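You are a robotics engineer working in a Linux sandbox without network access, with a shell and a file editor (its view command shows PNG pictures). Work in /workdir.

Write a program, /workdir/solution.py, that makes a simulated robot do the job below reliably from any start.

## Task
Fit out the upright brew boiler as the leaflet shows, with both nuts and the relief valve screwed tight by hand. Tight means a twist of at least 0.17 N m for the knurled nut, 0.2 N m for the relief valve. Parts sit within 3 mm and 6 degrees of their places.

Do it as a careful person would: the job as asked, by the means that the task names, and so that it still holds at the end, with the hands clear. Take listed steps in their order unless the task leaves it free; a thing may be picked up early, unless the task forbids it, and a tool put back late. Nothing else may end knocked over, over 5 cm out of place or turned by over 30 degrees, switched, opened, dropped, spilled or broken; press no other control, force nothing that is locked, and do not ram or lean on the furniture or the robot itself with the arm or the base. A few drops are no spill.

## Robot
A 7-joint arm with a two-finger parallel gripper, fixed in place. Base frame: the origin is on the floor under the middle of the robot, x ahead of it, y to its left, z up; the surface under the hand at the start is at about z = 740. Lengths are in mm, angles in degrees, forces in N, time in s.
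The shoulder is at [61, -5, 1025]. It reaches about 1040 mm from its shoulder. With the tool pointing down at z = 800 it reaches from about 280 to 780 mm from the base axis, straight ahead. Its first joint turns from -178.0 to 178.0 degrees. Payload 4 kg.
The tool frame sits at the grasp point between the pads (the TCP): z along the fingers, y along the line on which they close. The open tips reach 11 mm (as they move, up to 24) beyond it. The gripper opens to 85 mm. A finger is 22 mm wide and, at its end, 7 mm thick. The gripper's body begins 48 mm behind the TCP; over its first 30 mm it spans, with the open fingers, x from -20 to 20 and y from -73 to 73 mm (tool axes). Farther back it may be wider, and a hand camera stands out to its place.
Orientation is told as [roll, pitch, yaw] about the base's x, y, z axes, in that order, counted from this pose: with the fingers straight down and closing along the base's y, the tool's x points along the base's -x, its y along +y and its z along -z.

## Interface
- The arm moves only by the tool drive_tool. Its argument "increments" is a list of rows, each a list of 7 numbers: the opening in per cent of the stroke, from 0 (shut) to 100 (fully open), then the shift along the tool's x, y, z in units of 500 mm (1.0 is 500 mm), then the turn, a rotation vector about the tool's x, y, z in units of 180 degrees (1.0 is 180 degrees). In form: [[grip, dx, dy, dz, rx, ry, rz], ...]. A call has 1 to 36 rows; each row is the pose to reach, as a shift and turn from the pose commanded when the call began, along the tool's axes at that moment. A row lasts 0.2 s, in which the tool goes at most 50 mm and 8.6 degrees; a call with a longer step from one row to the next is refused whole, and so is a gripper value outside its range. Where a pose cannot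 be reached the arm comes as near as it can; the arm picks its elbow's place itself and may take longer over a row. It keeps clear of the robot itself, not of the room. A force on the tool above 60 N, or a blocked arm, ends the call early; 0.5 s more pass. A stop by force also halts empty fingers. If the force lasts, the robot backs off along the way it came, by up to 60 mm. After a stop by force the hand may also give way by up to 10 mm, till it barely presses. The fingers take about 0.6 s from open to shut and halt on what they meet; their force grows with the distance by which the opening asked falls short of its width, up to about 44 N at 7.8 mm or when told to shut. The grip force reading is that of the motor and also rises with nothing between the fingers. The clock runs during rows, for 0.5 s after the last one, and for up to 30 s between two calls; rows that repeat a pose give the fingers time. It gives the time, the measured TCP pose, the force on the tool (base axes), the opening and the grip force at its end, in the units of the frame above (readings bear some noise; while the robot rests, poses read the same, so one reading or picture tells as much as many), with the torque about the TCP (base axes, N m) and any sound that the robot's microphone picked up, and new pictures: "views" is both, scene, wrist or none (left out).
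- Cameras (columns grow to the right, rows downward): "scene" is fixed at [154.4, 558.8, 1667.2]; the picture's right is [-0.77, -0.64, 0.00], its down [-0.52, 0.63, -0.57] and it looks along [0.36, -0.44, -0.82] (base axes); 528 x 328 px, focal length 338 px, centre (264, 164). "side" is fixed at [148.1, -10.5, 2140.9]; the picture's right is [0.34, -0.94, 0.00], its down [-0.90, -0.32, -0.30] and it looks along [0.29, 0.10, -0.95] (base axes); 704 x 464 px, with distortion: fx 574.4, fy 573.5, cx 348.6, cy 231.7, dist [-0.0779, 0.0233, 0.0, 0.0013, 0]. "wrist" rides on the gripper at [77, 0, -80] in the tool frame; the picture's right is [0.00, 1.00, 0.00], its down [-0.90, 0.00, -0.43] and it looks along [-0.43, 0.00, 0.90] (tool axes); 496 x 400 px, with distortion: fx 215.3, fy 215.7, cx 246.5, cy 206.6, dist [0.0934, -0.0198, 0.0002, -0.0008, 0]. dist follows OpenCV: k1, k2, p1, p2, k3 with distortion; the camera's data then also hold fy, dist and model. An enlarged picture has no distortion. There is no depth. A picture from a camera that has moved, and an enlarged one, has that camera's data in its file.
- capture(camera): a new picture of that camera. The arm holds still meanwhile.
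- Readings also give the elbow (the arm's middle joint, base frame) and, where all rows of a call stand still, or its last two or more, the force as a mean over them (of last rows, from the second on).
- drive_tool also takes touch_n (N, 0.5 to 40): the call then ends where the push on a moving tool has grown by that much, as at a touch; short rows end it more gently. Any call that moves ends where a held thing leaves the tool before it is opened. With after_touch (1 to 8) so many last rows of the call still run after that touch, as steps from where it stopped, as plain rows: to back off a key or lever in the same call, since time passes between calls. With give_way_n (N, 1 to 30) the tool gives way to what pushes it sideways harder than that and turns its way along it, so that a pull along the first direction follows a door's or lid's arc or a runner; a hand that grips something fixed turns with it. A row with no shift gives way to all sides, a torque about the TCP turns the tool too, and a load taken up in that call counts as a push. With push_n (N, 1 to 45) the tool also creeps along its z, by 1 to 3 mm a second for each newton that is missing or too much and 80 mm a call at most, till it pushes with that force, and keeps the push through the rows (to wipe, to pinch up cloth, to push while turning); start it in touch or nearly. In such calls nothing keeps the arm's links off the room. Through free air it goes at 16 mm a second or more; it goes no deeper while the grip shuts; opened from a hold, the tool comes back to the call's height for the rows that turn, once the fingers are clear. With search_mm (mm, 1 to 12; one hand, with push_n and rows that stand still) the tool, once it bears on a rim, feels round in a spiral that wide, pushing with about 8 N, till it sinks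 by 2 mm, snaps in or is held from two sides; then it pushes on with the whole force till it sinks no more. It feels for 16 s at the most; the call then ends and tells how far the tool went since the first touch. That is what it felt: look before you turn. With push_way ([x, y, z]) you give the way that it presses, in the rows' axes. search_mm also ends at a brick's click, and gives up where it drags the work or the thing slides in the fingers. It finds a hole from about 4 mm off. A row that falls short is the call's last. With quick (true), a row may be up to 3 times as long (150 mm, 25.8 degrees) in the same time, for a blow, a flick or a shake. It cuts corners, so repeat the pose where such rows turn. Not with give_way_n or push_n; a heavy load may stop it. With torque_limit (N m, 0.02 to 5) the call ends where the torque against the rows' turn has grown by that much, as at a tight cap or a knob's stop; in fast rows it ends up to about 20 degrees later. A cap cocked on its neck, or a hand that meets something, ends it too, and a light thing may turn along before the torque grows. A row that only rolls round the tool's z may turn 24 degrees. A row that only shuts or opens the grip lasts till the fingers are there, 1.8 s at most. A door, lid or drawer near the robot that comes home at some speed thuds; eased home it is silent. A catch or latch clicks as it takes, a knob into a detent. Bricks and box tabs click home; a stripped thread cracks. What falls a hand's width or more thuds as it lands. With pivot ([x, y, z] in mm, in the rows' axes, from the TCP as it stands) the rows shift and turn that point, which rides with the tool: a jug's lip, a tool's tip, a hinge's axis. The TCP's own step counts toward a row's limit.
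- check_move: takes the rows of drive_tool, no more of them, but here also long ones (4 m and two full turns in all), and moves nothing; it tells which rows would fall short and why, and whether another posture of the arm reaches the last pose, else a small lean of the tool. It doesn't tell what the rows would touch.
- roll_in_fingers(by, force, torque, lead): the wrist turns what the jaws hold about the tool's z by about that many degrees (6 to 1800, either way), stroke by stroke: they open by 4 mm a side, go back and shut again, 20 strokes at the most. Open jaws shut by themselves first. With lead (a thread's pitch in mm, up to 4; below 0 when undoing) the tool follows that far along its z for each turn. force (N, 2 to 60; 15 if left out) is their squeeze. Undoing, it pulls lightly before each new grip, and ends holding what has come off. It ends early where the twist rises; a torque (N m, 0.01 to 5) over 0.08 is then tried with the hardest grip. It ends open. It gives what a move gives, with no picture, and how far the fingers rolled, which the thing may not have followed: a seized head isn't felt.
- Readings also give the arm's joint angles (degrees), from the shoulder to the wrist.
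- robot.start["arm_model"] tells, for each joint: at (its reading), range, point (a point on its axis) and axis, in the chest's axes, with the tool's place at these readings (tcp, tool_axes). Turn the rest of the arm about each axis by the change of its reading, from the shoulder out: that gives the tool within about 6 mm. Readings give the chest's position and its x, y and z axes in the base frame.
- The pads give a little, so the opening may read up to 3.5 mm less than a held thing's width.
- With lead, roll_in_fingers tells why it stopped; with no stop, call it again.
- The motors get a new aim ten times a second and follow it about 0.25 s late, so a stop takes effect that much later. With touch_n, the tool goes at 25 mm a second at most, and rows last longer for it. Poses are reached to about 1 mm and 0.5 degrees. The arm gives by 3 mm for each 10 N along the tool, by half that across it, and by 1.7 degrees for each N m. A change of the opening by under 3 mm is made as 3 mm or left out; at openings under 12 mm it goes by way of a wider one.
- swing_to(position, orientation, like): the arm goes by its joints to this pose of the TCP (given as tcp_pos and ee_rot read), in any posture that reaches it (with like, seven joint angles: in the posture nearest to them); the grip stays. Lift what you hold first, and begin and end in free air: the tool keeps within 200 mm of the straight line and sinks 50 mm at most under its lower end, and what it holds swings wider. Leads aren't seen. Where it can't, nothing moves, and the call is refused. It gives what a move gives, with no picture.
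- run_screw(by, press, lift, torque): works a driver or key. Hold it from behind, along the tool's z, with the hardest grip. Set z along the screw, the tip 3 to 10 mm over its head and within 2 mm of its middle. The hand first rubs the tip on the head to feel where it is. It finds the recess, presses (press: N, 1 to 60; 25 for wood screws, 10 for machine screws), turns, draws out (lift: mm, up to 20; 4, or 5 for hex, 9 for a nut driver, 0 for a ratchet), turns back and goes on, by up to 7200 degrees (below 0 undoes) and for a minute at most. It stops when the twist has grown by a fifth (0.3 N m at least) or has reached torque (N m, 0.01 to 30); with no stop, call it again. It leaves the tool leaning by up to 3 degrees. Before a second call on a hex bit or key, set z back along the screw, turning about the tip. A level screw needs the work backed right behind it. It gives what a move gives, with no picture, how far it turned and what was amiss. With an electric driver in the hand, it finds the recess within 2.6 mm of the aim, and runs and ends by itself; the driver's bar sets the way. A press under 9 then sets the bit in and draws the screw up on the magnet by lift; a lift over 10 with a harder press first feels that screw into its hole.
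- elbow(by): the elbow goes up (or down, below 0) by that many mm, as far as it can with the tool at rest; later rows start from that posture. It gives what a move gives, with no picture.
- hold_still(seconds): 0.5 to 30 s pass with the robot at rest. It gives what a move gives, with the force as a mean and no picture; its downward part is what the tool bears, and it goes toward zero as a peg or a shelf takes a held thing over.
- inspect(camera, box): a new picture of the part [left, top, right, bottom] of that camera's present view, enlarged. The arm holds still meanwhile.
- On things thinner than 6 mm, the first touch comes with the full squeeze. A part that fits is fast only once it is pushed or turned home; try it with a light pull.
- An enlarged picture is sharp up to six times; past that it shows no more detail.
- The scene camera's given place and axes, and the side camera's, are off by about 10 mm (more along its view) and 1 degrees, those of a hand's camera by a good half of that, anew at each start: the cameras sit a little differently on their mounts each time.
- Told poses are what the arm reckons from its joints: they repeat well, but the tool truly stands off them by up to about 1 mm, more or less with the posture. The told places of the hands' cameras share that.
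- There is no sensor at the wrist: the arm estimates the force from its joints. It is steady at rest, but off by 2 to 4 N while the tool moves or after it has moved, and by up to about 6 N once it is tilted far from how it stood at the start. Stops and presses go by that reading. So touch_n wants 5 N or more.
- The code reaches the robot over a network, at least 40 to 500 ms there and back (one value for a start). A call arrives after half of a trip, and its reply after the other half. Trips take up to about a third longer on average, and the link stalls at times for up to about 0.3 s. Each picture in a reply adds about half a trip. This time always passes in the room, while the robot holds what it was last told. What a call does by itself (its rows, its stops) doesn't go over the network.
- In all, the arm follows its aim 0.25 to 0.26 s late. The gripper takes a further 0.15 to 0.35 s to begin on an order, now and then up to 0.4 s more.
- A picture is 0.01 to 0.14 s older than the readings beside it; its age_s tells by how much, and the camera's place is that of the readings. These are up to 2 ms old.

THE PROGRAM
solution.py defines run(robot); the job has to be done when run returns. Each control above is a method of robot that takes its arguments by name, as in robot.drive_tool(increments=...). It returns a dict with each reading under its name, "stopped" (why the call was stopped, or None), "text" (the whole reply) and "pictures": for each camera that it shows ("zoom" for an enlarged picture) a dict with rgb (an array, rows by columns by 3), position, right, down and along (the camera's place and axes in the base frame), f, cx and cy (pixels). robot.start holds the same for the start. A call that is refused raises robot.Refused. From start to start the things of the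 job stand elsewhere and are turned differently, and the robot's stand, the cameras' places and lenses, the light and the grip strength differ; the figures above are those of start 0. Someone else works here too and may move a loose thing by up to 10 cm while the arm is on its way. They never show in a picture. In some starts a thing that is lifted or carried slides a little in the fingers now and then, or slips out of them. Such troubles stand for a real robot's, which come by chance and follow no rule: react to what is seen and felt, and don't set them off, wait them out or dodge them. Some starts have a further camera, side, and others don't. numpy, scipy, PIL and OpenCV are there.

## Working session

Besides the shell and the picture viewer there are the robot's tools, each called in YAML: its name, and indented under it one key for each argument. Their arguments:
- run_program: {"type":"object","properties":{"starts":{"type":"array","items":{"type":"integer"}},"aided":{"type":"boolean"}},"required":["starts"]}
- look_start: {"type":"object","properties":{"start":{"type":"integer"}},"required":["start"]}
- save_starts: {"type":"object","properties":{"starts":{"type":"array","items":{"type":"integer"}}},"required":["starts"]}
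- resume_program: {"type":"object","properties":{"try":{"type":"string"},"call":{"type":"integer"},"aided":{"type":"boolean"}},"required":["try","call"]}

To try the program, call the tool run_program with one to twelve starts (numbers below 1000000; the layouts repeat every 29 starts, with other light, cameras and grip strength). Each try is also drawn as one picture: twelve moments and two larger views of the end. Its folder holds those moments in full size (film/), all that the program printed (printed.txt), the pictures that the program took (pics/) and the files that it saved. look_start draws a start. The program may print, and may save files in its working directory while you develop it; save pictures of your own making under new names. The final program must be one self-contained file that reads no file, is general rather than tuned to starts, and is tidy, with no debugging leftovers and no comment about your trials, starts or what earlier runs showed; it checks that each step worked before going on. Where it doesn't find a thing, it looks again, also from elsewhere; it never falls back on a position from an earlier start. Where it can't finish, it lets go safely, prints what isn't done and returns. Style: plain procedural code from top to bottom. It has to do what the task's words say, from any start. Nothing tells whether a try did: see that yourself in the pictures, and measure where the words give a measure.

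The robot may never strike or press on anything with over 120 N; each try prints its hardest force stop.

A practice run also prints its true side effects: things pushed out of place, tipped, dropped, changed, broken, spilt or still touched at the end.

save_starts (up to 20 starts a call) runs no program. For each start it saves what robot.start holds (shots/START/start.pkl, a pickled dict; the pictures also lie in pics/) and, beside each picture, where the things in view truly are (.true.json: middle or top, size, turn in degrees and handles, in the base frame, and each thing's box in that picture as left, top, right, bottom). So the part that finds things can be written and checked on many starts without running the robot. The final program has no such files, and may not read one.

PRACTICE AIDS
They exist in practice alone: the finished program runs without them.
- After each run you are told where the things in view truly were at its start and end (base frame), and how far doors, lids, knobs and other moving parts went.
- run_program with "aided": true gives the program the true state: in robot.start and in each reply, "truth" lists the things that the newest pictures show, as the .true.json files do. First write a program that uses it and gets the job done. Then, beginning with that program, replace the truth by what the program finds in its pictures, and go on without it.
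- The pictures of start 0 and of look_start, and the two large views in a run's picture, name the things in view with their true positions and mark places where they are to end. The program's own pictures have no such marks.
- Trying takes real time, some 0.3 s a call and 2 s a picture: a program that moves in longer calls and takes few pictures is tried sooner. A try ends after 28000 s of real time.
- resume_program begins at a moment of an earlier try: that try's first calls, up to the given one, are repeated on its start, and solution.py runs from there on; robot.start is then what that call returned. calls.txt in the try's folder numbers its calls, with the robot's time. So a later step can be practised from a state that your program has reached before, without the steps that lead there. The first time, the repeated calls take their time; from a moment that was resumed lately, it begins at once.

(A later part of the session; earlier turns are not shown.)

```bash
cd /workdir; cat src/5_handling.py
```

```text
# ---------------------------------------------------------------- the job, part by part

def hold(height, width, depths, leans, turns=None, squeeze=STROKE, corner=0):
    """Where the pads take a part: how high, across what width, how far the tips pass, at what leans and turns.

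    Tips that do not pass it pinch a flat part off what it lies on; "corner" shifts it to their lower corner.
    """
    return SimpleNamespace(height=height, width=width, depths=depths, leans=leans, turns=turns or ALL_ROUND,
                           squeeze=squeeze, corner=corner)


def task(holds, seat, heights, turning=(), parent="boiler", thread=None, drags=None):
    """How a part goes in.

    Its seat is given in its parent's frame. Of the three heights over that seat, it is lowered from the first,
    it is safely on or in below the second, and the fingers need room down to the third.
    "holds" put it in, those under "turning" only stand it up or lay it down better.
    A screwed part has a "thread". "drags" names a part that may come along when this one is drawn out again.
    """
    entry, caught, slack = heights
    return SimpleNamespace(holds=holds, seat=seat, entry=entry, caught=caught, slack=slack, turning=turning,
                           parent=parent, thread=thread, drags=drags)


ATTEMPTS = 12
WEAK_GRIP = 30
ASIDES = ((0, 0), (0, 0), (1.3, 0), (-1.3, 0), (0, 1.3), (0, -1.3), (3, 0), (-3, 0), (4.7, 0), (-4.7, 0))
SMALL_LEANS = (0, 6, -6, 12, -12, 18, -18)
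ACROSS = {90: 0, 270: 0, 70: 0.8, 110: 0.8, 250: 0.8, 290: 0.8}
ALL_ROUND = dict.fromkeys(range(0, 360, 15), 0)
PINCH_LEANS = (22, -22, 28, -28, 15, -15)
GASKET_HOLDS = [hold(1.4, 54, (4.6, 3.4, 2), SMALL_LEANS, ACROSS, 3), hold(1.4, 54, (0,), (0,), ACROSS, 3),
                hold(1.4, 54, (0,), PINCH_LEANS, ACROSS, 3, corner=10)]
WASHER_HOLDS = [hold(1.1, 24, (4.6, 3.1, 2), SMALL_LEANS, squeeze=3),
                hold(1.1, 24, (0,), PINCH_LEANS, squeeze=3, corner=11.3)]
NUT_HOLDS = [hold(6, 24, (4, 2), SMALL_LEANS + (28, -28))]
NUT_TURNING = [hold(6, 24, (4, 8), (45, -45)), hold(6, 24, (2,), (135, -135, 125, -125), corner=6),
               hold(6, 24, (3,), (65, -65, 90, -90, 115, -115, 155, -155, 180))]
ELEMENT_TURNING = [hold(height, 32.5, (11, 7), (-50, -62, -75, -90, -105, 75, 90, 105)) for height in (52, 40)]
PROBE_HOLDS = [hold(60, 13.8, (8, 4), SMALL_LEANS + (-45,)), hold(60, 13.8, (3.5,), (35, 45, 55, -55), corner=7),
               hold(62, 13.8, (4, 2), (-68, -76, -90))]
PROBE_TURNING = [hold(60, 13.8, (4, 2), (75, 90, 105, -105)), hold(29, 5.6, (4, 2), (90, -90, 70, -70, 110, -110))]
VALVE_TURNING = [hold(35, 23, (8, 5, 3.5), (-45, -60, -75, -90, -105, 60, 75, 90, 105))]

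# Where a screwed part is turned: the height of the tips over its seat and its width, on its round and its hexagon.
NUT_THREAD = SimpleNamespace(torque=0.17, round=(5, 24), hexagon=None)
VALVE_THREAD = SimpleNamespace(torque=0.2, round=(36, 23), hexagon=(12, 29))

STEPS = {
    "gasket": task(GASKET_HOLDS, (PORT_X, 0, FLANGE_TOP), (33, 16, 5.5)),
    "heating element": task([hold(90.5, 54, (7, 4, 1), SMALL_LEANS, ACROSS)], (PORT_X, 0, 43.2), (92, 7, 5),
                            ELEMENT_TURNING, drags="gasket"),
    "first nut": task(NUT_HOLDS, (PORT_X, STUD_Y, 138), (20, 10, 9), NUT_TURNING, thread=NUT_THREAD),
    "second nut": task(NUT_HOLDS, (PORT_X, -STUD_Y, 138), (20, 10, 9), NUT_TURNING, thread=NUT_THREAD),
    "thermostat probe": task(PROBE_HOLDS, (0, 0, 50.5), (50, 6, 3), PROBE_TURNING, "heating element"),
    "copper washer": task(WASHER_HOLDS, (NIPPLE_X, 0, 127.7), (20, 10, 5)),
    "relief valve": task([hold(35, 23, (10, 7), SMALL_LEANS)], (NIPPLE_X, 0, 129), (18, 9.5, 9), VALVE_TURNING,
                         thread=VALVE_THREAD)}


def seats(name):
    """The poses in which a part is fitted."""
    seat = state.things[STEPS[name].parent][1] @ frame(STEPS[name].seat)
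    return [seat @ spin(turn) for turn in range(0, 360, 180 if PARTS[name].period == 180 else 15)]


def at_seat(name, pose, seat):
    """Whether a part at a pose sits within the leaflet's measures of a seat."""
    anchor, change = PARTS[name].anchor, inv(seat) @ pose
    return (norm(place(change, anchor) - anchor) < 2.5 and tilt_of(change) < 5
            and (PARTS[name].period != 180 or abs(wrap(yaw_of(change), 180)) < 5))


def note_fitted(name, seat):
    state.fitted[name] = inv(state.things["boiler"][1]) @ seat
    state.things[name] = PARTS[name], seat


# ---------------------------------------------------------------- choosing a grasp

def cheapest(options, extra):
    """Of (cost, option) pairs, the option that costs least with its extra cost, and that sum."""
    best, least = None, np.inf
    for cost, option in sorted(options, key=lambda entry: entry[0]):
        if cost >= least:
            break
        total = cost + extra(option)
        if total < least:
            best, least = option, total
    return best, least


def crowding(goal, gaps, things):
    """What it costs to bring the hand to a pose along its fingers: 0 with room to spare, infinite without any."""
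    tips = min(clearance(goal, gap, things, 2) for gap in gaps)
    if tips < 0.2:
        return np.inf
    sides = min(clearance(goal @ up(-back), max(gaps), things, 7) for back in (6, 20, 45))
    return np.inf if sides < 1.5 else 3 * max(0, 1.4 - tips) + 0.4 * (7 - sides)


def best_target(name, grasp, width, targets, entry, slack):
    """Which of the targets suits a part in a given grasp best (its index), and at what cost."""
    options = []
    for k, target in enumerate(targets):
        goal = up(slack) @ target @ inv(grasp)
        cost = strain(goal)
        if np.isfinite(cost):
            hover = up(entry - slack) @ goal
            cost += strain(leaned_to_reach(hover, goal[:3, 3], 6) if entry > 40 else hover)
            options.append((cost + norm(goal[:3, 3] - state.reading["tcp_pos"]) / 1000, k))
    return cheapest(options, lambda k: crowding(up(slack) @ targets[k] @ inv(grasp), (width + 7,), surroundings(name)))


def parking_spots(name):
    """Bare spots of the bench that are easy to reach and have room for a part."""
    room = cv2.distanceTransform(np.pad(state.bare, 1).astype(np.uint8), cv2.DIST_L2, 3)[1:-1, 1:-1] * CELL
    for other, where in surroundings(name):
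        if other.radius < 80:
            room = np.minimum(room, norm(GROUND - place(where, other.middle), axis=-1) - other.radius)
    merit = (np.minimum(room, 100) - 0.1 * abs(norm(GROUND[..., :2] - SHOULDER[:2], axis=-1) - 480)
             - 1000 * (room < PARTS[name].radius + 12))
    spots = []
    while len(spots) < 7 and merit.max() > -500:
        spots.append(GROUND.reshape(-1, 3)[merit.argmax()])
        merit = merit - 1000 * (norm(GROUND - spots[-1], axis=-1) < 90)
    return spots


def parking_slack(name):
    """From how high a part may be let down onto the bench: a flat one cannot fall over."""
    return 7 if PARTS[name].reversible else 1


def parked(model, spots, before=np.eye(4), after=np.eye(4)):
    """Poses of a part on spots of the bench, with a free turn about z between two fixed ones."""
    targets = []
    for spot, turn in product(spots, range(0, 360, 30)):
        turned = spin(heading(spot)) @ before @ spin(turn) @ frame(turn=turn_of(after))
        middle, lowest = place(turned, model.middle), place(turned, model.corners)[:, 2].min()
        targets.append(frame((*(spot - middle)[:2], TABLE - lowest)) @ turned)
    return targets


def best_grasp(name, pose, things, parking=None):
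    """The best way to take a part from among the things, to fit it or else to park it in one of some poses.

    A kind of grasp that has been used on the part before costs more, so that a new attempt tries another.
    """
    job, options = STEPS[name], []
    if parking is None:
        holds, aim = job.holds, (seats(name), job.entry, job.slack)
    else:
        holds, aim = [*job.holds, *job.turning], (parking, 25, parking_slack(name))
    for where in holds:
        for turn, tilt, depth in product(where.turns, where.leans, where.depths):
            goal = pose @ up(where.height) @ spin(turn) @ DOWN @ lean(tilt)
            goal = goal @ frame((np.sign(goal[2, 0]) * where.corner, 0, depth - tip_reach(where.width)))
            slant, kind = tilt_of(goal @ DOWN), (name, where.height, tilt)
            if slant < 60:
                rank = where.depths.index(depth) / 2 if depth else 4 + where.leans.index(tilt) / 4
                cost = (strain(goal) + strain(within_reach(up(35) @ goal)) + abs(tilt) / 25 + slant / 60 + rank
                        + where.turns[turn] + norm(turn_of(inv(tool()) @ goal)) / 300 + 0.6 * state.tried.count(kind))
                for spare in (12, 7) if depth else (7,):
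                    options.append((cost + (spare < 12), SimpleNamespace(
                        goal=goal, hold=where, spare=spare, flat=not depth, kind=kind, parking=parking)))

    def extra(plan):
        width = plan.hold.width
        if clearance(plan.goal, width + 2, [(PARTS[name], pose)], 1) < 0.1:
            return np.inf
        cost = crowding(plan.goal, (width, width + plan.spare), things)
        if np.isinf(cost):
            return cost
        return cost + best_target(name, inv(plan.goal) @ pose, width, *aim)[1]

    return cheapest(options, extra)[0]


def plan_grasp(name):
    """A grasp in which a part can be fitted, else stood up, else laid down better, else taken into the open.

    The probe cannot stand. Where there is no room otherwise, the fingers may brush other loose parts aside.
    """
    (model, pose), spots = state.things[name], parking_spots(name)
    upright = None if model is PROBE else parked(model, spots)
    for brushed in ([name], set(PARTS) - set(state.fitted)):
        things = surroundings(*brushed)
        plan = best_grasp(name, pose, things) or (upright and best_grasp(name, pose, things, upright))
        if not plan and STEPS[name].turning:
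            beds = [parked(model, [spot], spin(way) @ lean(model.tilts[2]))
                    for spot, way in product(spots[:4], (0, 90, 270))]
            better = [lying for bed in beds if best_grasp(name, bed[0], things, upright) for lying in bed]
            plan = best_grasp(name, pose, things, better)
        plan = plan or best_grasp(name, pose, things, parked(model, spots, after=pose))
        if plan:
            return plan
    return None


def plan_shove(name):
    """Where the closed fingers start, and how they go, to push a part toward open ground without a fall."""
    (model, pose), things, options = state.things[name], surroundings(*set(PARTS) - set(state.fitted)), []
    points = place(pose, np.r_[model.corners, model.skin])
    foot = np.r_[place(pose, model.anchor)[:2], points[:, 2].min()]
    heights = [height for height in (0.5, 5, 9.5) if height < max(np.ptp(points[:, 2]) - 2, 1)]
    slants = [(0, 0), *product((20, 40), range(0, 360, 45))]
    for way in range(0, 360, 20):
        shift = place(spin(way), (50, 0, 0))
        swept = np.concatenate([points + share * shift + (0, 0, 1) for share in (0.3, 0.6, 1)])
        if distance(things, swept) > -1 and on_bench(foot + shift, -30):
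            fall = distance(things, [foot + shift], 0, foot[2] - TABLE)
            room = distance(things, [foot + shift + (0, 0, 6)], 0, 100)
            for yaw, (slant, side), height in product((0, 90, 180, 270), slants, heights):
                hand = spin(side) @ lean(slant) @ spin(way + yaw - side) @ DOWN
                tips = place(hand, pad_points(0))
                over = frame(foot + (0, 0, height) - tips[tips[:, 2] < tips[:, 2].min() + 0.1].mean(0)) @ hand
                cost = (fall / 5 - room / 20 + slant / 20 + abs(height - 5) / 10 + strain(over)
                        + 2 * state.tried.count((name, way // 60)))
                options.append((cost, SimpleNamespace(goal=over, shift=shift, flat=height < 1, kind=(name, way // 60))))

    def extra(plan):
        while distance([(model, pose)], place(plan.goal, pad_points(0))) < 3:
            plan.goal = frame(-plan.shift / 20) @ plan.goal
        way = [frame(share * plan.shift) @ plan.goal for share in np.linspace(0, 1, 8)]
        if min(clearance(pose, 0, things, 1) for pose in way) < 0.2:
            return np.inf
        return crowding(plan.goal, (0,), [*things, (model, pose)]) + strain(way[0]) + strain(way[-1])

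    return cheapest(options, extra)[0]


# ---------------------------------------------------------------- taking a part

def look_at_part(name):
    """Measure a part's pose from close by, with the hand turned as it is likely to take it.

    A part that looks the same on both sides keeps the side up that it is known to have.
    """
    (model, pose), plan = state.things[name], plan_grasp(name)
    middle = place(pose, model.middle)
    pictures = two_pictures(middle, model.radius, plan.goal if plan else spin(heading(middle) + 180) @ DOWN)
    explain(pictures, surroundings(name), [(model, pose)])
    seen, sure = locate(model, [place(pose, model.anchor)], pictures, surroundings(name), pose)
    if sure < 0.3:
        raise Trouble(f"the {name} is no longer where it was")
    state.things[name] = model, flipped(model, seen) if model.reversible and seen[:3, 2] @ pose[:3, 2] < 0 else seen


def reach_for(name, plan):
    """Bring the fingers down beside a part. For one that lies flat, the tips feel for what it lies on."""
    travel(within_reach(plan.goal @ up(-PARTS[name].radius / 2 - 20)))
    settle(plan.goal @ up(-18))
    onward = between(plan.goal, up(-7) @ plan.goal, 2) if plan.flat else []
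    for _ in range(2):
        if not drive(between(tool(), plan.goal, 2 if plan.flat else 4) + onward, touch_n=8):
            return
        if (inv(plan.goal) @ tool())[2, 3] > -3.5:
            glide(up(-1 if plan.flat else 0.5) @ tool())
            return
    raise Trouble(f"the fingers met something on the way to the {name}")


def shove(name, plan):
    """Push a part out of a corner in which it cannot be grasped. It has to be found anew after that."""
    state.tried.append(plan.kind)
    state.misses = 0
    grip(0)
    reach_for(name, plan)
    start = up(max(0, (plan.goal - tool())[2, 3] - 1.5)) @ tool()
    drive([start] * 2 + between(start, frame(plan.shift) @ start, 4), touch_n=12)
    del state.things[name]
    draw_back(40 + PARTS[name].radius)


def pick(name, plan):
    """Close the fingers on a part and lift it clear."""
    model, pose = state.things[name]
    width = plan.hold.width
    state.tried += [plan.kind] * (1 + 3 * state.misses)
    state.misses += 1
    grip(width + plan.spare)
    reach_for(name, plan)
    grasp = inv(tool()) @ pose
    grip(width - plan.hold.squeeze)
    if abs(state.reading["finger_gap"] - width + 0.2) > 2:
        raise Trouble(f"the fingers did not close on the {name}")
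    state.held, state.load, state.width = (model, grasp), name, state.reading["finger_gap"]
    state.parking, state.misses = plan.parking, state.misses * plan.flat
    del state.things[name]
    rise(55 if model is PROBE else 35)
    state.misses = 0


def look_at_held():
    """Measure how the held part sits in the fingers, where it may have slid or turned. False if it is not seen."""
    model, grasp = state.held
    anchor = place(tool() @ grasp, model.anchor)
    picture = snap_at(anchor, min(model.radius, 50) + 14)
    picture.hand, hand, trials = picture.hand[:1], picture.tool, []
    views, between_pads = views_of(model, anchor, [sort_colours(picture)]), (0, 0, tip_reach(state.width) - 6)
    changes = [*product((0, 3, 5, 7, 10), (0, 9, -9, 20, -20), [0]), *product((0, 3, 6), [0], (5, -5, 10, -10))]
    for slide, swing, twist in changes:
        step = np.r_[0, 0, -slide, swing * hand[:3, 1]]
        guess = nudge(hand @ grasp, step, place(inv(grasp), between_pads)) @ spin(twist)
        pose, support = fit(model, guess, views, (1, 1, 0.7, 0.3, 0.3, 1), round(2 + 1.2 * zoom_at(picture, anchor)))
        trials.append((pose, 0.3 + 0.7 * support, 0.08 * (slide != 0) + 0.08 * (swing != 0) + 0.04 * (twist != 0)))
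    poses, edges, doubts = map(np.array, zip(*trials))
    for strict in (1, 0.4):
        scores = cover(model, poses, views, True, strict) * edges - doubts
        if scores.max() > 0.2:
            state.held = model, inv(hand) @ poses[scores.argmax()]
            return True
    return False


def let_go(spare):
    """Open the fingers, and draw them back from the part."""
    (model, grasp), state.held = state.held, None
    state.things[state.load] = model, tool() @ grasp
    grip(state.width + 8)
    if spare > 8:
        grip(state.width + spare)
    draw_back(22 + spare)


def park(poses=None):
    """Set the held part down on the bench: in one of some poses (or upright) if that can be done, else anyhow."""
    look_at_held()
    name = state.load
    model, spots = PARTS[name], parking_spots(name)
    for targets, slack in ((poses or parked(model, spots), parking_slack(name)),
                           (parked(model, spots, after=tool() @ state.held[1]), 4),
                           (parked(model, spots, after=DOWN @ state.held[1]), 7)):
        k, _ = best_target(name, state.held[1], state.width, targets, 25, slack)
        if k is not None:
            break
    else:
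        raise Trouble(f"there is no place to set the {name} down")
    travel(up(20) @ targets[k] @ inv(state.held[1]))
    look_at_held()
    goal = targets[k] @ inv(state.held[1])
    settle(up(8) @ goal)
    if not glide(up(-12) @ goal, 2, touch_n=6) or tool()[2, 3] > goal[2, 3] + slack + 4:
        raise Trouble(f"the {name} did not come to stand")
    let_go(24)


def take(name):
    """Get a part into the fingers in a way in which it can be fitted, unless it sits in its place already."""
    for _ in range(6):
        if state.held and state.load == name and state.parking is None:
            return
        if state.held:
            park(state.parking)
        if name not in state.things:
            survey(name)
        look_at_part(name)
        for seat in seats(name):
            if at_seat(name, state.things[name][1], seat):
                note_fitted(name, seat)
                return
        grasp = plan_grasp(name)
        push = plan_shove(name) if grasp is None or state.misses > 2 else None
        if push:
            shove(name, push)
        elif grasp:
            pick(name, grasp)
        else:
            raise Trouble(f"the {name} cannot be got at")
    raise Trouble(f"the {name} could not be taken the right way")


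# ---------------------------------------------------------------- fitting a part

def look_at_boiler(name, turned):
    """Measure the boiler, and the part that the named one goes into, from straight above. Return the pictures.

    The hand is turned as it will be at the seat, unless the camera would then look past the boiler.
    """
    top = place(state.things["boiler"][1], (0, 0, FLANGE_TOP))
    goal = turned.copy() if (turned @ state.camera)[2, 2] < -0.71 else pointing_down(turned, top)
    goal[:3, 3] = top + (0, 0, 215) - goal[:3, :3] @ state.camera[:3, 3]
    while min(clearance(goal, state.opening, surroundings()), load_clearance(goal, surroundings())) < 24:
        goal = up(10) @ goal
    travel(within_reach(goal))
    pictures = [sort_colours(snap_at(top, 78))]
    if not track_boiler(pictures, 10):
        raise Trouble("the boiler is no longer where it was")
    parent = STEPS[name].parent
    if parent != "boiler":
        pose, _ = fit(*state.things[parent], pictures, (2, 2, 0.01, 0.01, 0.01, 2), 5, surroundings(parent, "boiler"))
        state.things[parent] = PARTS[parent], pose
    return pictures


def check(name, pictures=None):
    """See that a part sits in its place, by its edges and its colours."""
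    model, seat = state.things[name]
    pictures = pictures or two_pictures(place(seat, model.anchor), min(model.radius, 50),
                                        pointing_down(tool(), seat[:3, 3]))
    pose, support = fit(model, seat, pictures, (3, 3, 3, 3, 3, 6), 12, surroundings(name))
    looks = [look_up(picture, np.any([picture.masks[colour] for colour in model.palette], axis=0),
                     place(pose, model.skin)) for picture in pictures]
    coloured = np.concatenate([values[shown] for values, shown in looks] + [[0]]).mean()
    if support < 0.48 or coloured < 0.5 or not at_seat(name, pose, seat):
        if not STEPS[name].thread:
            del state.fitted[name]
        raise Trouble(f"the {name} is not seen in its place")


def put_in(name):
    """Lower the held part until it bears on its seat, and let it go there. If it catches, look and try again.

    A nut bears on the start of its thread. If it slides past that, it is upside down and has to be turned over.
    """
    job = STEPS[name]
    for aside in ASIDES:
        k, _ = best_target(name, state.held[1], state.width, seats(name), job.entry, job.slack)
        if k is None:
            break
        pictures = look_at_boiler(name, seats(name)[k] @ inv(state.held[1]))
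        if job.drags and name in state.caught:
            check(job.drags, pictures)
        if not look_at_held():
            break
        seated = seats(name)[k] @ inv(state.held[1])
        seated = frame(place(spin(yaw_of(seated @ DOWN)), (*aside, 0))) @ seated
        heights = np.linspace(job.entry, -7, min(37, round(job.entry / 2.4) + 4))
        way = [leaned_to_reach(up(height) @ seated, seated[:3, 3], 6) for height in heights]
        travel(way[0])
        settle(way[0])
        height = (tool() - seated)[2, 3] if drive(way[1:], touch_n=6) else np.inf
        upside_down = PARTS[name] is NUT and height < 2.5
        if height < job.caught and not upside_down:
            let_go(8)
            note_fitted(name, seats(name)[k])
            return
        state.caught.add(name)
        drive([pose for pose in way[::-3] if pose[2, 3] > tool()[2, 3]] + [way[0]])
        if upside_down:
            state.held, state.parking = (NUT, flipped(NUT, state.held[1])), []
            raise Trouble(f"the {name} is upside down")
    state.parking = []
    raise Trouble(f"the {name} would not go in")


def screw(torque):
    """Roll what is between the fingers clockwise, for a minute or up to a torque, and turn the open hand back.

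    Return how far the fingers rolled, and whether the torque was reached.
    """
    start, joint = tool(), state.reading["joint angles"][6]
    try:
        reply = state.reading = state.robot.roll_in_fingers(by=1080, force=15, torque=torque, lead=1)
    except state.robot.Refused as refusal:
        raise Trouble(f"the turn was refused: {refusal}") from None
    wound = joint - reply["joint angles"][6]
    wound += wrap(yaw_of(inv(start) @ tool()) - wound)
    drive([tool() @ spin(-angle) for angle in np.linspace(0, wound, 2 + int(abs(wound) / 20))[1:]], reply["finger_gap"])
    if reply["stopped"] and "asked" not in reply["stopped"]:
        raise Trouble(reply["stopped"])
    return reply["fingers rolled"], bool(reply["stopped"])


def turning_pose(name, height, width):
    """The tool's pose for turning a screwed part, with the tips at a height over its seat."""
    tips = seats(name)[0][:3, 3] + (0, 0, height)
    pose = frame(tips, (0, 0, heading(tips) + 270)) @ DOWN @ up(-tip_reach(width))
    return leaned_to_reach(pose, tips + (0, 0, 4), 10)


def nip(name, height, width):
    """Give a tight part a last turn with the hardest grip, in which the fingers slip. Return that grip's force."""
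    grip(width + 9)
    settle(turning_pose(name, height, width))
    grip(0)
    force = state.reading["gripper_force"]
    drive([tool() @ spin(angle) for angle in range(8, 65, 8)])
    grip(width + 9)
    return force


def tighten(name):
    """Screw a part down until, taken afresh, it stands more than the torque that it needs and hardly turns.

    The margin over that torque shrinks from one go to the next, for the fingers may slip before it.
    The hand eases off at such a stop, so nips follow: on a hexagon too, if there is one and the grip is weak.
    """
    thread = STEPS[name].thread
    start, width = turning_pose(name, *thread.round), thread.round[1]
    grip(width + 9)
    travel(within_reach(start @ up(-25)))
    for margin in (0.06, 0.06, 0.06, 0.035, 0.035, 0.02, 0.01):
        settle(start)
        grip(width - 3)
        if abs(state.reading["finger_gap"] - width) > 2:
            del state.fitted[name]
            raise Trouble(f"the {name} is not on its thread")
        rolled, tight = screw(thread.torque + margin)
        if tight and rolled < 90:
            break
    else:
        raise Trouble(f"the {name} does not get tight")
    weak = nip(name, *thread.round) < WEAK_GRIP
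    nip(name, *(thread.hexagon if weak and thread.hexagon else thread.round))
    settle(start)
    draw_back(30)


# ---------------------------------------------------------------- the whole job

def recover():
    """Get the hand clear after a mishap, and the arm back into its usual posture."""
    with suppress(Trouble):
        if not state.held:
            grip(state.reading["finger_gap"] + 10)
        rise(100 if state.held else 60)
    joints = state.reading["joint angles"]
    if abs(joints[2]) > 90 or joints[5] < 0 or abs(joints[6] - np.clip(posture(tool()).roll, -120, 120)) > 50:
        with suppress(Trouble):
            rise(max(0, 1000 - tool()[2, 3]))
        unwind()


def install(name):
    """Do one step of the leaflet, or what is left of it, and see that it is done."""
    if name not in state.fitted:
        take(name)
    if state.held:
        put_in(name)
    if STEPS[name].thread:
        tighten(name)
    check(name)


def next_step(undone, mishaps):
    """The first step that is left to do, or None. A part that is on but not right does not hold up the others."""
    for name in undone:
        if mishaps.count(name) < ATTEMPTS:
            return name
        if name not in state.fitted:
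            break
    return None


def leave():
    """Set down what the hand still holds, and get it clear of everything."""
    for _ in range(3):
        try:
            recover()
            if state.held:
                park()
            return
        except Trouble as trouble:
            print(f"Trouble in clearing the hand: {trouble}.")
    with suppress(Trouble):
        if state.held:
            glide(up(TABLE - tool()[2, 3]) @ tool(), 4, touch_n=8)
            let_go(24)


def run(robot):
    """Follow the leaflet step by step, looking at everything anew after each mishap."""
    vars(state).update(robot=robot, reading=robot.start, calibrated=False, cast=None, opening=STROKE, held=None,
                       load=None, width=0, parking=None, things={}, fitted={}, tried=[], misses=0, caught=set())
    unwind()
    note_camera()
    undone, mishaps, went_well = list(STEPS), [], True
    while name := next_step(undone, mishaps):
        try:
            if not went_well:
                recover()
                survey(name, mishaps.count(name) // 3)
            install(name)
            undone.remove(name)
            went_well = True
        except (Trouble, robot.Refused, ValueError, cv2.error) as trouble:
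            print(f"Trouble with the {name}: {trouble}.")
            undone = [other for other in STEPS if other in undone or other not in state.fitted]
            mishaps.append(name)
            went_well = False
    leave()
    print(f"Not done: {', '.join(undone)}." if undone else "The boiler is fitted out.")
```

```bash
cd /workdir; cat dev/e8.py; cat dev/hook_log.py; for s in 4 6; do echo == $s; grep -v "^$" runs/037_start$s/printed.txt | cut -c1-200 | head -120; done
```

```text
GUARD = 1000
def _run(robot):
    vars(state).update(robot=robot, reading=robot.start, calibrated=False, cast=None, opening=STROKE, held=None,
                       load=None, width=0, parking=None, things={}, fitted={}, tried=[], misses=0, caught=set())
    unwind(); note_camera()
    name = 'copper washer'; survey(name); rng = np.random.default_rng(1); res = []
    for k in range(9):
        try:
            state.tried = []; state.misses = 0
            look_at_part(name); plan = plan_grasp(name)
            if plan is None: shove(name, plan_shove(name)); survey(name); res.append('shove'); continue
            pick(name, plan); rise(30); look_at_held(); res.append('ok')
            if k == 0:
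                put_in(name); check(name); del state.fitted[name]; res.append('placed')
                look = plan_grasp(name); pick(name, look); rise(40)
            boards = [w for n, (m, w) in state.things.items() if m is BOARD_KINDS[1][0]]
            spot = place(boards[0], (rng.uniform(-10, 50), rng.uniform(-60, -20), 8)) if k % 2 == 0 else parking_spots(name)[k % 3]
            g = frame(spot + (0, 0, 45), (0, 0, heading(spot) + 270)) @ DOWN
            travel(within_reach(g)); state.held = None; grip(40); draw_back(50)
            state.things[name] = WASHER, frame((*spot[:2], 748 if k % 2 == 0 else 740))
        except Trouble as t:
            print('T', t); res.append('FAIL'); recover(); survey(name)
    print(res)


# ======== dev hook
import pickle, traceback, time as _time
np.set_printoptions(precision=1, suppress=True, linewidth=200)
CAMERA = frame((77, 0, -80)) @ lean(-25.46) @ spin(90)
GUARD = 1700; LOG = open('log.txt', 'w'); PICS = []; EVENTS = []; DEPTH = [0]; TRUTH = {}; CALLS = [0]
def log(*a):
    LOG.write('%6.1f #%d ' % (state.reading['t'] if hasattr(state, 'reading') else 0, CALLS[0]) + '  ' * DEPTH[0] + ' '.join(str(x) for x in a) + '\n'); LOG.flush()
def _sh(pose, model=None):
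    if pose is None: return 'None'
    return '%s yaw %.1f tilt %.1f' % (place(pose, model.middle if model else (0, 0, 0)), yaw_of(pose), tilt_of(pose))
def _nm(model):
    return next((n for n, m in [*PARTS.items(), ('boiler', BOILER)] if m is model), '?')
def _truth(name):
    return [(t['centre'], t.get('yaw'), t.get('tilt')) for t in TRUTH.get('last', []) if name.split()[-1] in t['name']]
class _Robot:
    def __init__(s, r): s.r = r; s.start = r.start; s.Refused = r.Refused
    def __getattr__(s, k):
        f = getattr(s.r, k)
        def call(**kw):
            r = f(**kw); CALLS[0] += 1
            if r.get('t', 0) > GUARD or CALLS[0] > 2000: raise KeyboardInterrupt('time guard')
            if r.get('truth'): TRUTH['last'] = r['truth']
            if k == 'drive_tool':
                lim = {a: b for a, b in kw.items() if a != 'increments'}
                log('. drive n=%d g=%.1f' % (len(kw['increments']), kw['increments'][-1][0] * .85), lim or '', '->', r['tcp_pos'], r['ee_rot'], 'gap', r['finger_gap'], 'F', r['force'], 'T', r['wrist_torque'], 'q', np.round(r['joint angles']).astype(int), r['stopped'] or '', [l for l in r['text'].split('\n') if 'ound' in l or 'reach' in l] or '')
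            elif k != 'inspect': log('. ' + k, kw, r.get('tcp_pos'), r.get('ee_rot'), r.get('joint angles'), 'F', r.get('force'), r.get('stopped'), r.get('fingers rolled', ''), r.get('strokes', ''), [l for l in r['text'].split('\n') if 'ound' in l] or '')
            if k == 'roll_in_fingers':
                t = s.r.capture(camera='wrist').get('truth') or []
                log('  grip', r.get('gripper_force'), 'truth', [(x['name'][-6:], x['centre'], x['yaw']) for x in t if 'nut' in x['name'] or 'valve' in x['name'] or 'boiler' in x['name']])
            elif k == 'inspect' and not PICS: log('inspect keys', list(r))
            return r
        return call
def _wrap(fname, before=None, after=None):
    f = globals()[fname]
    def g(*a, **k):
        if before is not None: log('>', fname, before(*a, **k))
        DEPTH[0] += 1; t0 = _time.process_time()
        try: r = f(*a, **k)
        finally: DEPTH[0] -= 1
        if after: log('<', fname, after(r, *a, **k), 'cpu %.1f' % (_time.process_time() - t0))
        return r
    globals()[fname] = g
_snap = snap
def snap(box):
    p = _snap(box)
    p.id = len(PICS)
    PICS.append(dict(jpg=cv2.imencode('.jpg', p.rgb.astype(np.uint8), [1, 97])[1], f=p.f, centre=p.centre, size=p.size, tool=p.tool.copy(), gap=p.gap, id=p.id,
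                     held=state.held and (_nm(state.held[0]), state.held[1]), truth=TRUTH.get('last'), camera=state.camera, cast=state.cast,
                     things={n: (next((i for i, k in enumerate(BOARD_KINDS) if k[0] is m), None) if n.startswith('board') else m.bodies[0].outline if n.startswith('bin') else None, w) for n, (m, w) in state.things.items()}))
    log('snap', p.id)
    return p
_first = lambda *a, **k: a[0] if a and isinstance(a[0], str) else ''
for _n in 'install take put_in tighten check recover park pick'.split():
    if _n in globals(): _wrap(_n, _first)
_wrap('survey', _first, lambda r, *a: '\n' + ''.join('        %s %s\n' % (n, _sh(w, m)) for n, (m, w) in state.things.items()) + ' cam %s %s' % ((inv(CAMERA) @ state.camera)[:3, 3], turn_of(inv(CAMERA) @ state.camera).round(2).tolist()))
_wrap('locate', None, lambda r, m, *a: '%s %s sure %.2f truth %s' % (_nm(m), _sh(r[0], m), r[1], _truth(_nm(m))))
_wrap('track_boiler', None, lambda r, *a: '%s %s truth %s' % (r, _sh(state.things['boiler'][1]), _truth('boiler')))
_wrap('plan_grasp', None, lambda r, n: '%s parking %s slant %.0f goal %s spare %d flat %d' % (n, r.parking and 'tilt %.0f' % tilt_of(r.parking[0]), tilt_of(r.goal @ DOWN), r.goal[:3, 3], r.spare, r.flat) if r else 'NONE')
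_fit = fit
def fit(model, pose, pictures, spread, *a, **k):
    r = _fit(model, pose, pictures, spread, *a, **k)
    if len(pictures) <= 2 and traceback.extract_stack()[-2].name not in ('<genexpr>', 'refine', 'look_at_held'):
        d = inv(pose) @ r[0]; log('fit', _nm(model), _sh(r[0], model), 'moved', d[:3, 3], turn_of(d), 'support %.2f' % r[1])
    return r
_wrap('refine', None, None)
_lah = look_at_held
def look_at_held(*a):
    g = state.held[1]; ok = _lah(*a); d = state.held[1] @ inv(g); m = state.held[0]
    log('held moved', ok, place(state.held[1], m.anchor) - place(g, m.anchor), turn_of(d), 'world', _sh(tool() @ state.held[1], m), 'truth', _truth(_nm(m)))
    return ok
_print = print
def print(*a):
    log('PRINT', *a); _print('%.0f' % state.reading['t'], *a)
_run = run
def run(robot):
    try: _run(_Robot(robot))
    except BaseException: log(traceback.format_exc()); _print(traceback.format_exc()[-900:])
    finally:
        log('END cpu %.0f' % _time.process_time())
        pickle.dump(dict(pics=PICS, bare=getattr(state, 'bare', None), bench=getattr(state, 'bench', None)), open('data.pkl', 'wb'))
== 4
181 T the part left the fingers
274 T stopped in row 1: the held thing left the tool; the commanded pose is now the measured one
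334 T stopped in row 1: the held thing left the tool; the commanded pose is now the measured one
438 T stopped in row 3: the held thing left the tool; the commanded pose is now the measured one
516 T the part left the fingers
); state.held = None; grip(40); draw_back(50)
    ~~~~~~^^^^^^^^^^^^^^^^^
  File "solution.py", line 529, in travel
    drive(path + [goal])
    ~~~~~^^^^^^^^^^^^^^^
  File "solution.py", line 392, in drive
    raise Trouble("the part left the fingers")
<run_path>.Trouble: the part left the fingers
During handling of the above exception, another exception occurred:
Traceback (most recent call last):
  File "solution.py", line 1812, in run
    try: _run(_Robot(robot))
         ~~~~^^^^^^^^^^^^^^^
  File "solution.py", line 1839, in _run
    print('T', t); res.append('FAIL'); recover(); survey(name)
                                                  ~~~~~~^^^^^^
  File "solution.py", line 1774, in g
    try: r = f(*a, **k)
             ~^^^^^^^^^
  File "solution.py", line 1123, in survey
    raise Trouble(f"the {wanted} was not found")
<run_path>.Trouble: the copper washer was not found
== 6
147 T the part left the fingers
241 T the copper washer is no longer where it was
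351 T the part left the fingers
423 T the part left the fingers
496 T stopped in row 1: the held thing left the tool; the commanded pose is now the measured one
588 ['ok', 'placed', 'FAIL', 'ok', 'FAIL', 'ok', 'FAIL', 'FAIL', 'FAIL', 'ok']
```

```bash
cd /workdir; cat src/2_arm.py
```

```text
# ---------------------------------------------------------------- the hand and the arm

SHOULDER = np.array([60.0, 0.0, 1025.0])
UPPER_ARM, FOREARM, HAND = 420.8, 314.4, 309.5
NEAREST, FARTHEST = 258.0, 725.0
STROKE, PAD = 85.0, 6.7
COLUMN = shape([prism(circle(110), -SHOULDER[2], 60)], 200), frame(SHOULDER)


def tip_reach(gap):
    """How far the finger tips reach beyond the TCP at an opening."""
    return float(np.interp(gap, (0, 14.5, 25.1, 38.3, 55.1, 68.3, 85.1), (24.1, 24.2, 23.8, 22.6, 20, 16.9, 11)))


def pad_points(gap):
    tip = tip_reach(gap)
    return np.array([(x, side * y, tip - back) for side in (-1, 1) for y in (gap / 2, gap / 2 + PAD)
                     for x in np.linspace(-11, 11, 7) for back in (0, 3, 7, 12, 18, 25, 32, 38)])


def hand_balls(gap):
    """Centres and radii of balls that cover the hand, its camera and the wrist, in the tool's frame."""
    tip, half = tip_reach(gap), gap / 2
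    balls = [(*point, 0) for point in pad_points(gap)]
    for side in (-1, 1):
        balls += [(x, side * (half + out), tip - back, radius) for x in (-4, 4)
                  for out, back, radius in ((8.5, 13, 4.5), (9.5, 20, 5.5), (11, 28, 7), (13, 37, 9))]
        balls += [(x, side * y, z, 13) for x in (-8, 8) for y, z in (
            (half + 18, tip - 50), (half / 2 + 34, tip / 2 - 52), (half / 3 + 46, -68), (half / 2 + 16, -50), (15, -62),
            (38, -70), (45, -88))]
    balls += [(0, 0, -95, 40), (0, 0, -125, 42), (87, 0, -98, 30), (55, 0, -115, 22)]
    balls += [(-46, y, z, 14) for y in (-14, 0, 14) for z in (-91, -112)]
    balls += [(58, y, -170, 28) for y in (-28, 0, 28)] + [(0, 0, z, 49) for z in range(-160, -320, -30)]
    balls = np.array(balls, float)
    return balls[:, :3], balls[:, 3]


def fingers(gap):
    """The fingers as a thing that hides parts from the camera."""
    tip, half = tip_reach(gap), gap / 2
    return SimpleNamespace(bodies=[
        prism(rectangle(-x, x, *sorted((side * (half - 0.6), side * (half + out)))), -90, tip - back)
        for side in (-1, 1) for x, out, back in ((12, 8, 0), (10, 16, 8), (16, 45, 34))]
        + [prism(rectangle(-22, 22, -50, 50), -90, -46)])


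def pads(gap):
    """The pads' faces toward the camera, as a model in the tool's frame."""
    end, across = tip_reach(gap) - 2.9, gap / 2 + np.array([1.45, 6.65])
    return shape([prism(rectangle(10.99, 11, *sorted(side * across)), end - 33.9, end) for side in (-1, 1)], 0.3)


def forearm_frame(wrist):
    """With the elbow up: the elbow's place and axes there, z toward the wrist and y level."""
    reach = norm(wrist - SHOULDER)
    climb = np.degrees(np.arcsin((wrist - SHOULDER)[2] / reach))
    drop = np.degrees(np.arccos(np.clip((FOREARM ** 2 + reach ** 2 - UPPER_ARM ** 2) / (2 * FOREARM * reach), -1, 1)))
    return frame(wrist, (0, 0, heading(wrist))) @ lean(90 - climb + drop) @ up(-FOREARM)


def posture(pose):
    """The arm at a tool pose: reach, elbow, wrist and the last three joint angles."""
    wrist = pose[:3, 3] - HAND * pose[:3, 2]
    forearm = forearm_frame(wrist)
    local = forearm[:3, :3].T @ pose[:3, :3]
    swivel, bend, roll = np.degrees([np.arctan2(local[1, 2], local[0, 2]), np.arccos(np.clip(local[2, 2], -1, 1)),
                                     np.arctan2(local[2, 1], local[2, 0])])
    return SimpleNamespace(reach=norm(wrist - SHOULDER), elbow=forearm[:3, 3], wrist=wrist, swivel=swivel, bend=bend,
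                           roll=roll)


def pose_at(wrist, swivel, bend, roll):
    return forearm_frame(wrist) @ up(FOREARM) @ spin(swivel) @ lean(bend) @ spin(180 - roll) @ up(HAND)


def strain(pose):
    """How near the arm is to its limits at a tool pose: 0 at ease, infinite where it should not go."""
    arm = posture(pose)
    shares = np.array([(arm.reach - 690) / (FARTHEST - 690), (300 - arm.reach) / (300 - NEAREST),
                       (abs(arm.swivel) - 70) / 45, (30 - arm.bend) / 21, (arm.bend - 98) / 14,
                       (abs(arm.roll) - 130) / 32])
    return np.inf if shares.max() > 1.001 else (np.maximum(shares, 0) ** 2).sum()


def surroundings(*without):
    """The things on the bench as (shape, pose), but for those named."""
    return [thing for name, thing in state.things.items() if name not in without]


def clearance(pose, gap, things, limit=40.0):
    """How far the hand and the forearm are from the bench and the things at a tool pose."""
    centres, radii = hand_balls(gap)
    arm = posture(pose)
    points = np.r_[place(pose, centres), np.linspace(arm.wrist, arm.elbow, 7)]
    radii = np.r_[radii, np.full(7, 52.0)]
    return distance(things, points, radii, min(limit, (points[:, 2] - radii).min() - TABLE))


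def load_clearance(pose, things):
    """The same for the held part."""
    if not state.held:
        return np.inf
    model, grasp = state.held
    points = place(pose @ grasp, np.r_[model.corners, model.skin, model.edges[::8, :3]])
    return distance(things, points, 0, points[:, 2].min() - TABLE)


def tool():
    """The measured tool pose."""
    pose = frame(state.reading["tcp_pos"])
    pose[:3, :3] = Rotation.from_euler("xyz", state.reading["ee_rot"], degrees=True).as_matrix()
    return pose @ DOWN


def drive(poses, opening=None, **limits):
    """Go through tool poses, a row each. True if a limit that was asked for ended the move."""
    state.opening = state.opening if opening is None else float(np.clip(opening, 0, STROKE))
    for first in range(0, len(poses), 36):
        steps = [inv(tool()) @ pose for pose in poses[first:first + 36]]
        rows = [[100 * state.opening / STROKE, *(step[:3, 3] / 500).tolist(), *(turn_of(step) / 180).tolist()]
                for step in steps]
        try:
            state.reading = state.robot.drive_tool(increments=rows, **limits)
        except state.robot.Refused as refusal:
            raise Trouble(f"a move was refused: {refusal}") from None
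        stopped = state.reading["stopped"]
        if state.held and state.reading["finger_gap"] < max(state.width - 2.4, (state.width + state.opening) / 2):
            state.held = None
            raise Trouble("the part left the fingers")
        if stopped and limits and "asked" in stopped:
            return True
        if stopped or "out of reach" in state.reading["text"]:
            raise Trouble(stopped or "a pose was out of reach")
    return False


def grip(opening):
    drive([tool()], opening)


def between(start, goal, step, turn=7.5):
    """Poses on the straight way from one to the other."""
    change = inv(start) @ goal
    count = max(1, int(np.ceil(max(norm(change[:3, 3]) / step, norm(turn_of(change)) / turn))))
    return [start @ frame(change[:3, 3] * k / count, turn_of(change) * k / count) for k in range(1, count + 1)]


def glide(goal, step=20.0, **limits):
    return drive(between(tool(), goal, step), **limits)


def settle(goal):
    """Come to rest at a pose, as near as the arm can."""
    for _ in range(3):
        if norm(tool()[:3, 3] - goal[:3, 3]) < 0.8 and norm(turn_of(inv(tool()) @ goal)) < 0.7:
            break
        drive(between(tool(), goal, 15) + [goal])


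def heading(point):
    """The direction from the shoulder to a point."""
    return np.degrees(np.arctan2(point[1] - SHOULDER[1], point[0] - SHOULDER[0]))


def pointing_down(pose, point):
    """An upright attitude of the hand, turned as nearly like a pose as is easy over a point."""
    outward = heading(point) + 180
    return spin(outward + np.clip(wrap(yaw_of(pose @ DOWN) - outward), -100, 100)) @ DOWN


def within_reach(pose):
    """The pose, moved level toward or away from the robot as far as the arm needs."""
    wrist = pose[:3, 3] - HAND * pose[:3, 2] - SHOULDER
    level = norm(wrist[:2])
    bounds = np.sqrt(np.maximum(np.array([NEAREST, FARTHEST]) ** 2 - wrist[2] ** 2, 1))
    return frame(np.r_[wrist[:2] * (np.clip(level, *bounds) / level - 1), 0]) @ pose


def eased(pose):
    """The pose, brought within reach and with the wrist bent no further than it may be."""
    arm = posture(within_reach(pose))
    return pose_at(arm.wrist, arm.swivel, min(arm.bend, 112.1), arm.roll)


def leaned_to_reach(pose, pivot, most):
    """The pose, leaned about a point toward the robot by the few degrees that the arm may need."""
    axis = place(spin(heading(pivot)), (0, -1, 0))
    for angle in np.arange(0, most + 0.1, 0.25):
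        leaned = frame(pivot, angle * axis) @ frame(-pivot) @ pose
        if norm(leaned[:3, 3] - HAND * leaned[:3, 2] - SHOULDER) <= FARTHEST:
            break
    return leaned


def carry_over(start, goal):
    """Poses from start to goal on which the wrist goes round the shoulder and its joints turn evenly."""
    first, last = [(heading(arm.wrist), norm((arm.wrist - SHOULDER)[:2]), (arm.wrist - SHOULDER)[2],
                    arm.swivel, arm.bend, arm.roll) for arm in (posture(start), posture(goal))]

    def poses(count):
        return [within_reach(pose_at(SHOULDER + place(spin(way), (out, 0, height)), *joints))
                for way, out, height, *joints in np.linspace(first, last, count + 1)]

    coarse = poses(12)
    steps = [inv(one) @ other for one, other in zip(coarse, coarse[1:])]
    rows = 12 * max(max(norm(step[:3, 3]) / 38, norm(turn_of(step)) / 7.4) for step in steps)
    return poses(int(rows) + 1)[1:]


def followable(path):
    """Whether the wrist's joints stay in range along a path, without a flip."""
    angles = np.array([(arm.swivel, arm.bend, arm.roll) for arm in map(posture, path)])
    limits = np.maximum((140, 114, 168), abs(angles[0]) + 3)
    return (abs(angles) <= limits).all() and abs(np.diff(angles, axis=0)).max() < 35


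def rise(height):
    drive([within_reach(pose) for pose in between(tool(), up(height) @ tool(), 12)])


def draw_back(length):
    drive([within_reach(pose) for pose in between(tool(), tool() @ up(-length), 15)])


def route(goal, margin, end_margin):
    """The lowest way to a tool pose (back, up, across, down, in) that stays clear of everything, or None.

    Toward its ends the margin shrinks, to what room there is and at least to "end_margin".
    """
    start, things, gap = tool(), [*surroundings(), COLUMN], state.reading["finger_gap"]

    def room(pose):
        return min(clearance(pose, gap, things, margin), load_clearance(pose, things))

    ends = [(pose[:3, 3], min(room(pose) - 2, end_margin)) for pose in (start, goal)]
    heights = [0, *np.arange(min(start[2, 3], goal[2, 3]) + 30, 1130, 30)]
    for ahead, back, height in product((0, 70), (0, 40, 80, 20), heights):
        out, into = start @ up(-back), goal @ up(-ahead)
        tops = [eased(up(max(0, height - pose[2, 3])) @ pose) for pose in (out, into)]
        path = (between(start, out, 30) + between(out, tops[0], 30) + carry_over(*tops)
                + between(tops[1], into, 30) + between(into, goal, 30))
        path = [within_reach(pose) for pose in path[:-1]] + [goal]
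        path = [pose for pose, last in zip(path, [start] + path) if not np.allclose(pose, last, atol=1e-3)] or [goal]
        if followable([start] + path) and all(
                room(pose) >= min([margin] + [least + margin * norm(pose[:3, 3] - end) / 110 for end, least in ends])
                for last, row in zip([start] + path, path) for pose in between(last, row, 20, 8.5)):
            return [pose for last, row in zip([start] + path, path) for pose in between(last, row, 45, 8.2)]
    return None


def lift_elbow():
    """Bring the elbow back up if it has sunk to a side, as it does when the hand turns."""
    pose = tool()
    if norm(state.reading["elbow"] - posture(pose).elbow) > 90:
        with suppress(state.robot.Refused):
            state.reading = state.robot.elbow(by=300)
        drive(between(tool(), pose, 15) + [pose] * 4)


def travel(goal):
    """Take the hand to a pose on a clear way, with the elbow up."""
    lift_elbow()
    path = route(goal, 22, 22) or route(goal, 10, 10) or route(goal, 10, 2)
    if path is None:
        raise Trouble("no clear way for the hand")
    drive(path + [goal])
    lift_elbow()


def unwind():
    """Swing high over the bench into the posture, elbow up, that all planning assumes."""
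    for (x, y), yaw in product(((450, 100), (420, -60), (400, 250), (500, 0)), (-90, -50, -130, 90, 180)):
        goal = frame((x, y, 1080), (0, 0, yaw)) @ DOWN
        arm = posture(goal)
        like = [heading((x, y)), 20, 0, 80, 0, arm.bend, arm.roll]
        try:
            state.reading = state.robot.swing_to(position=[x, y, 1080], orientation=[0, 0, yaw],
                                                 like=[float(angle) for angle in like])
        except state.robot.Refused:
            continue
        joints = state.reading["joint angles"]
        if joints[1] > 0 and abs(joints[2]) < 60 and abs(joints[4]) < 60:
            return
```

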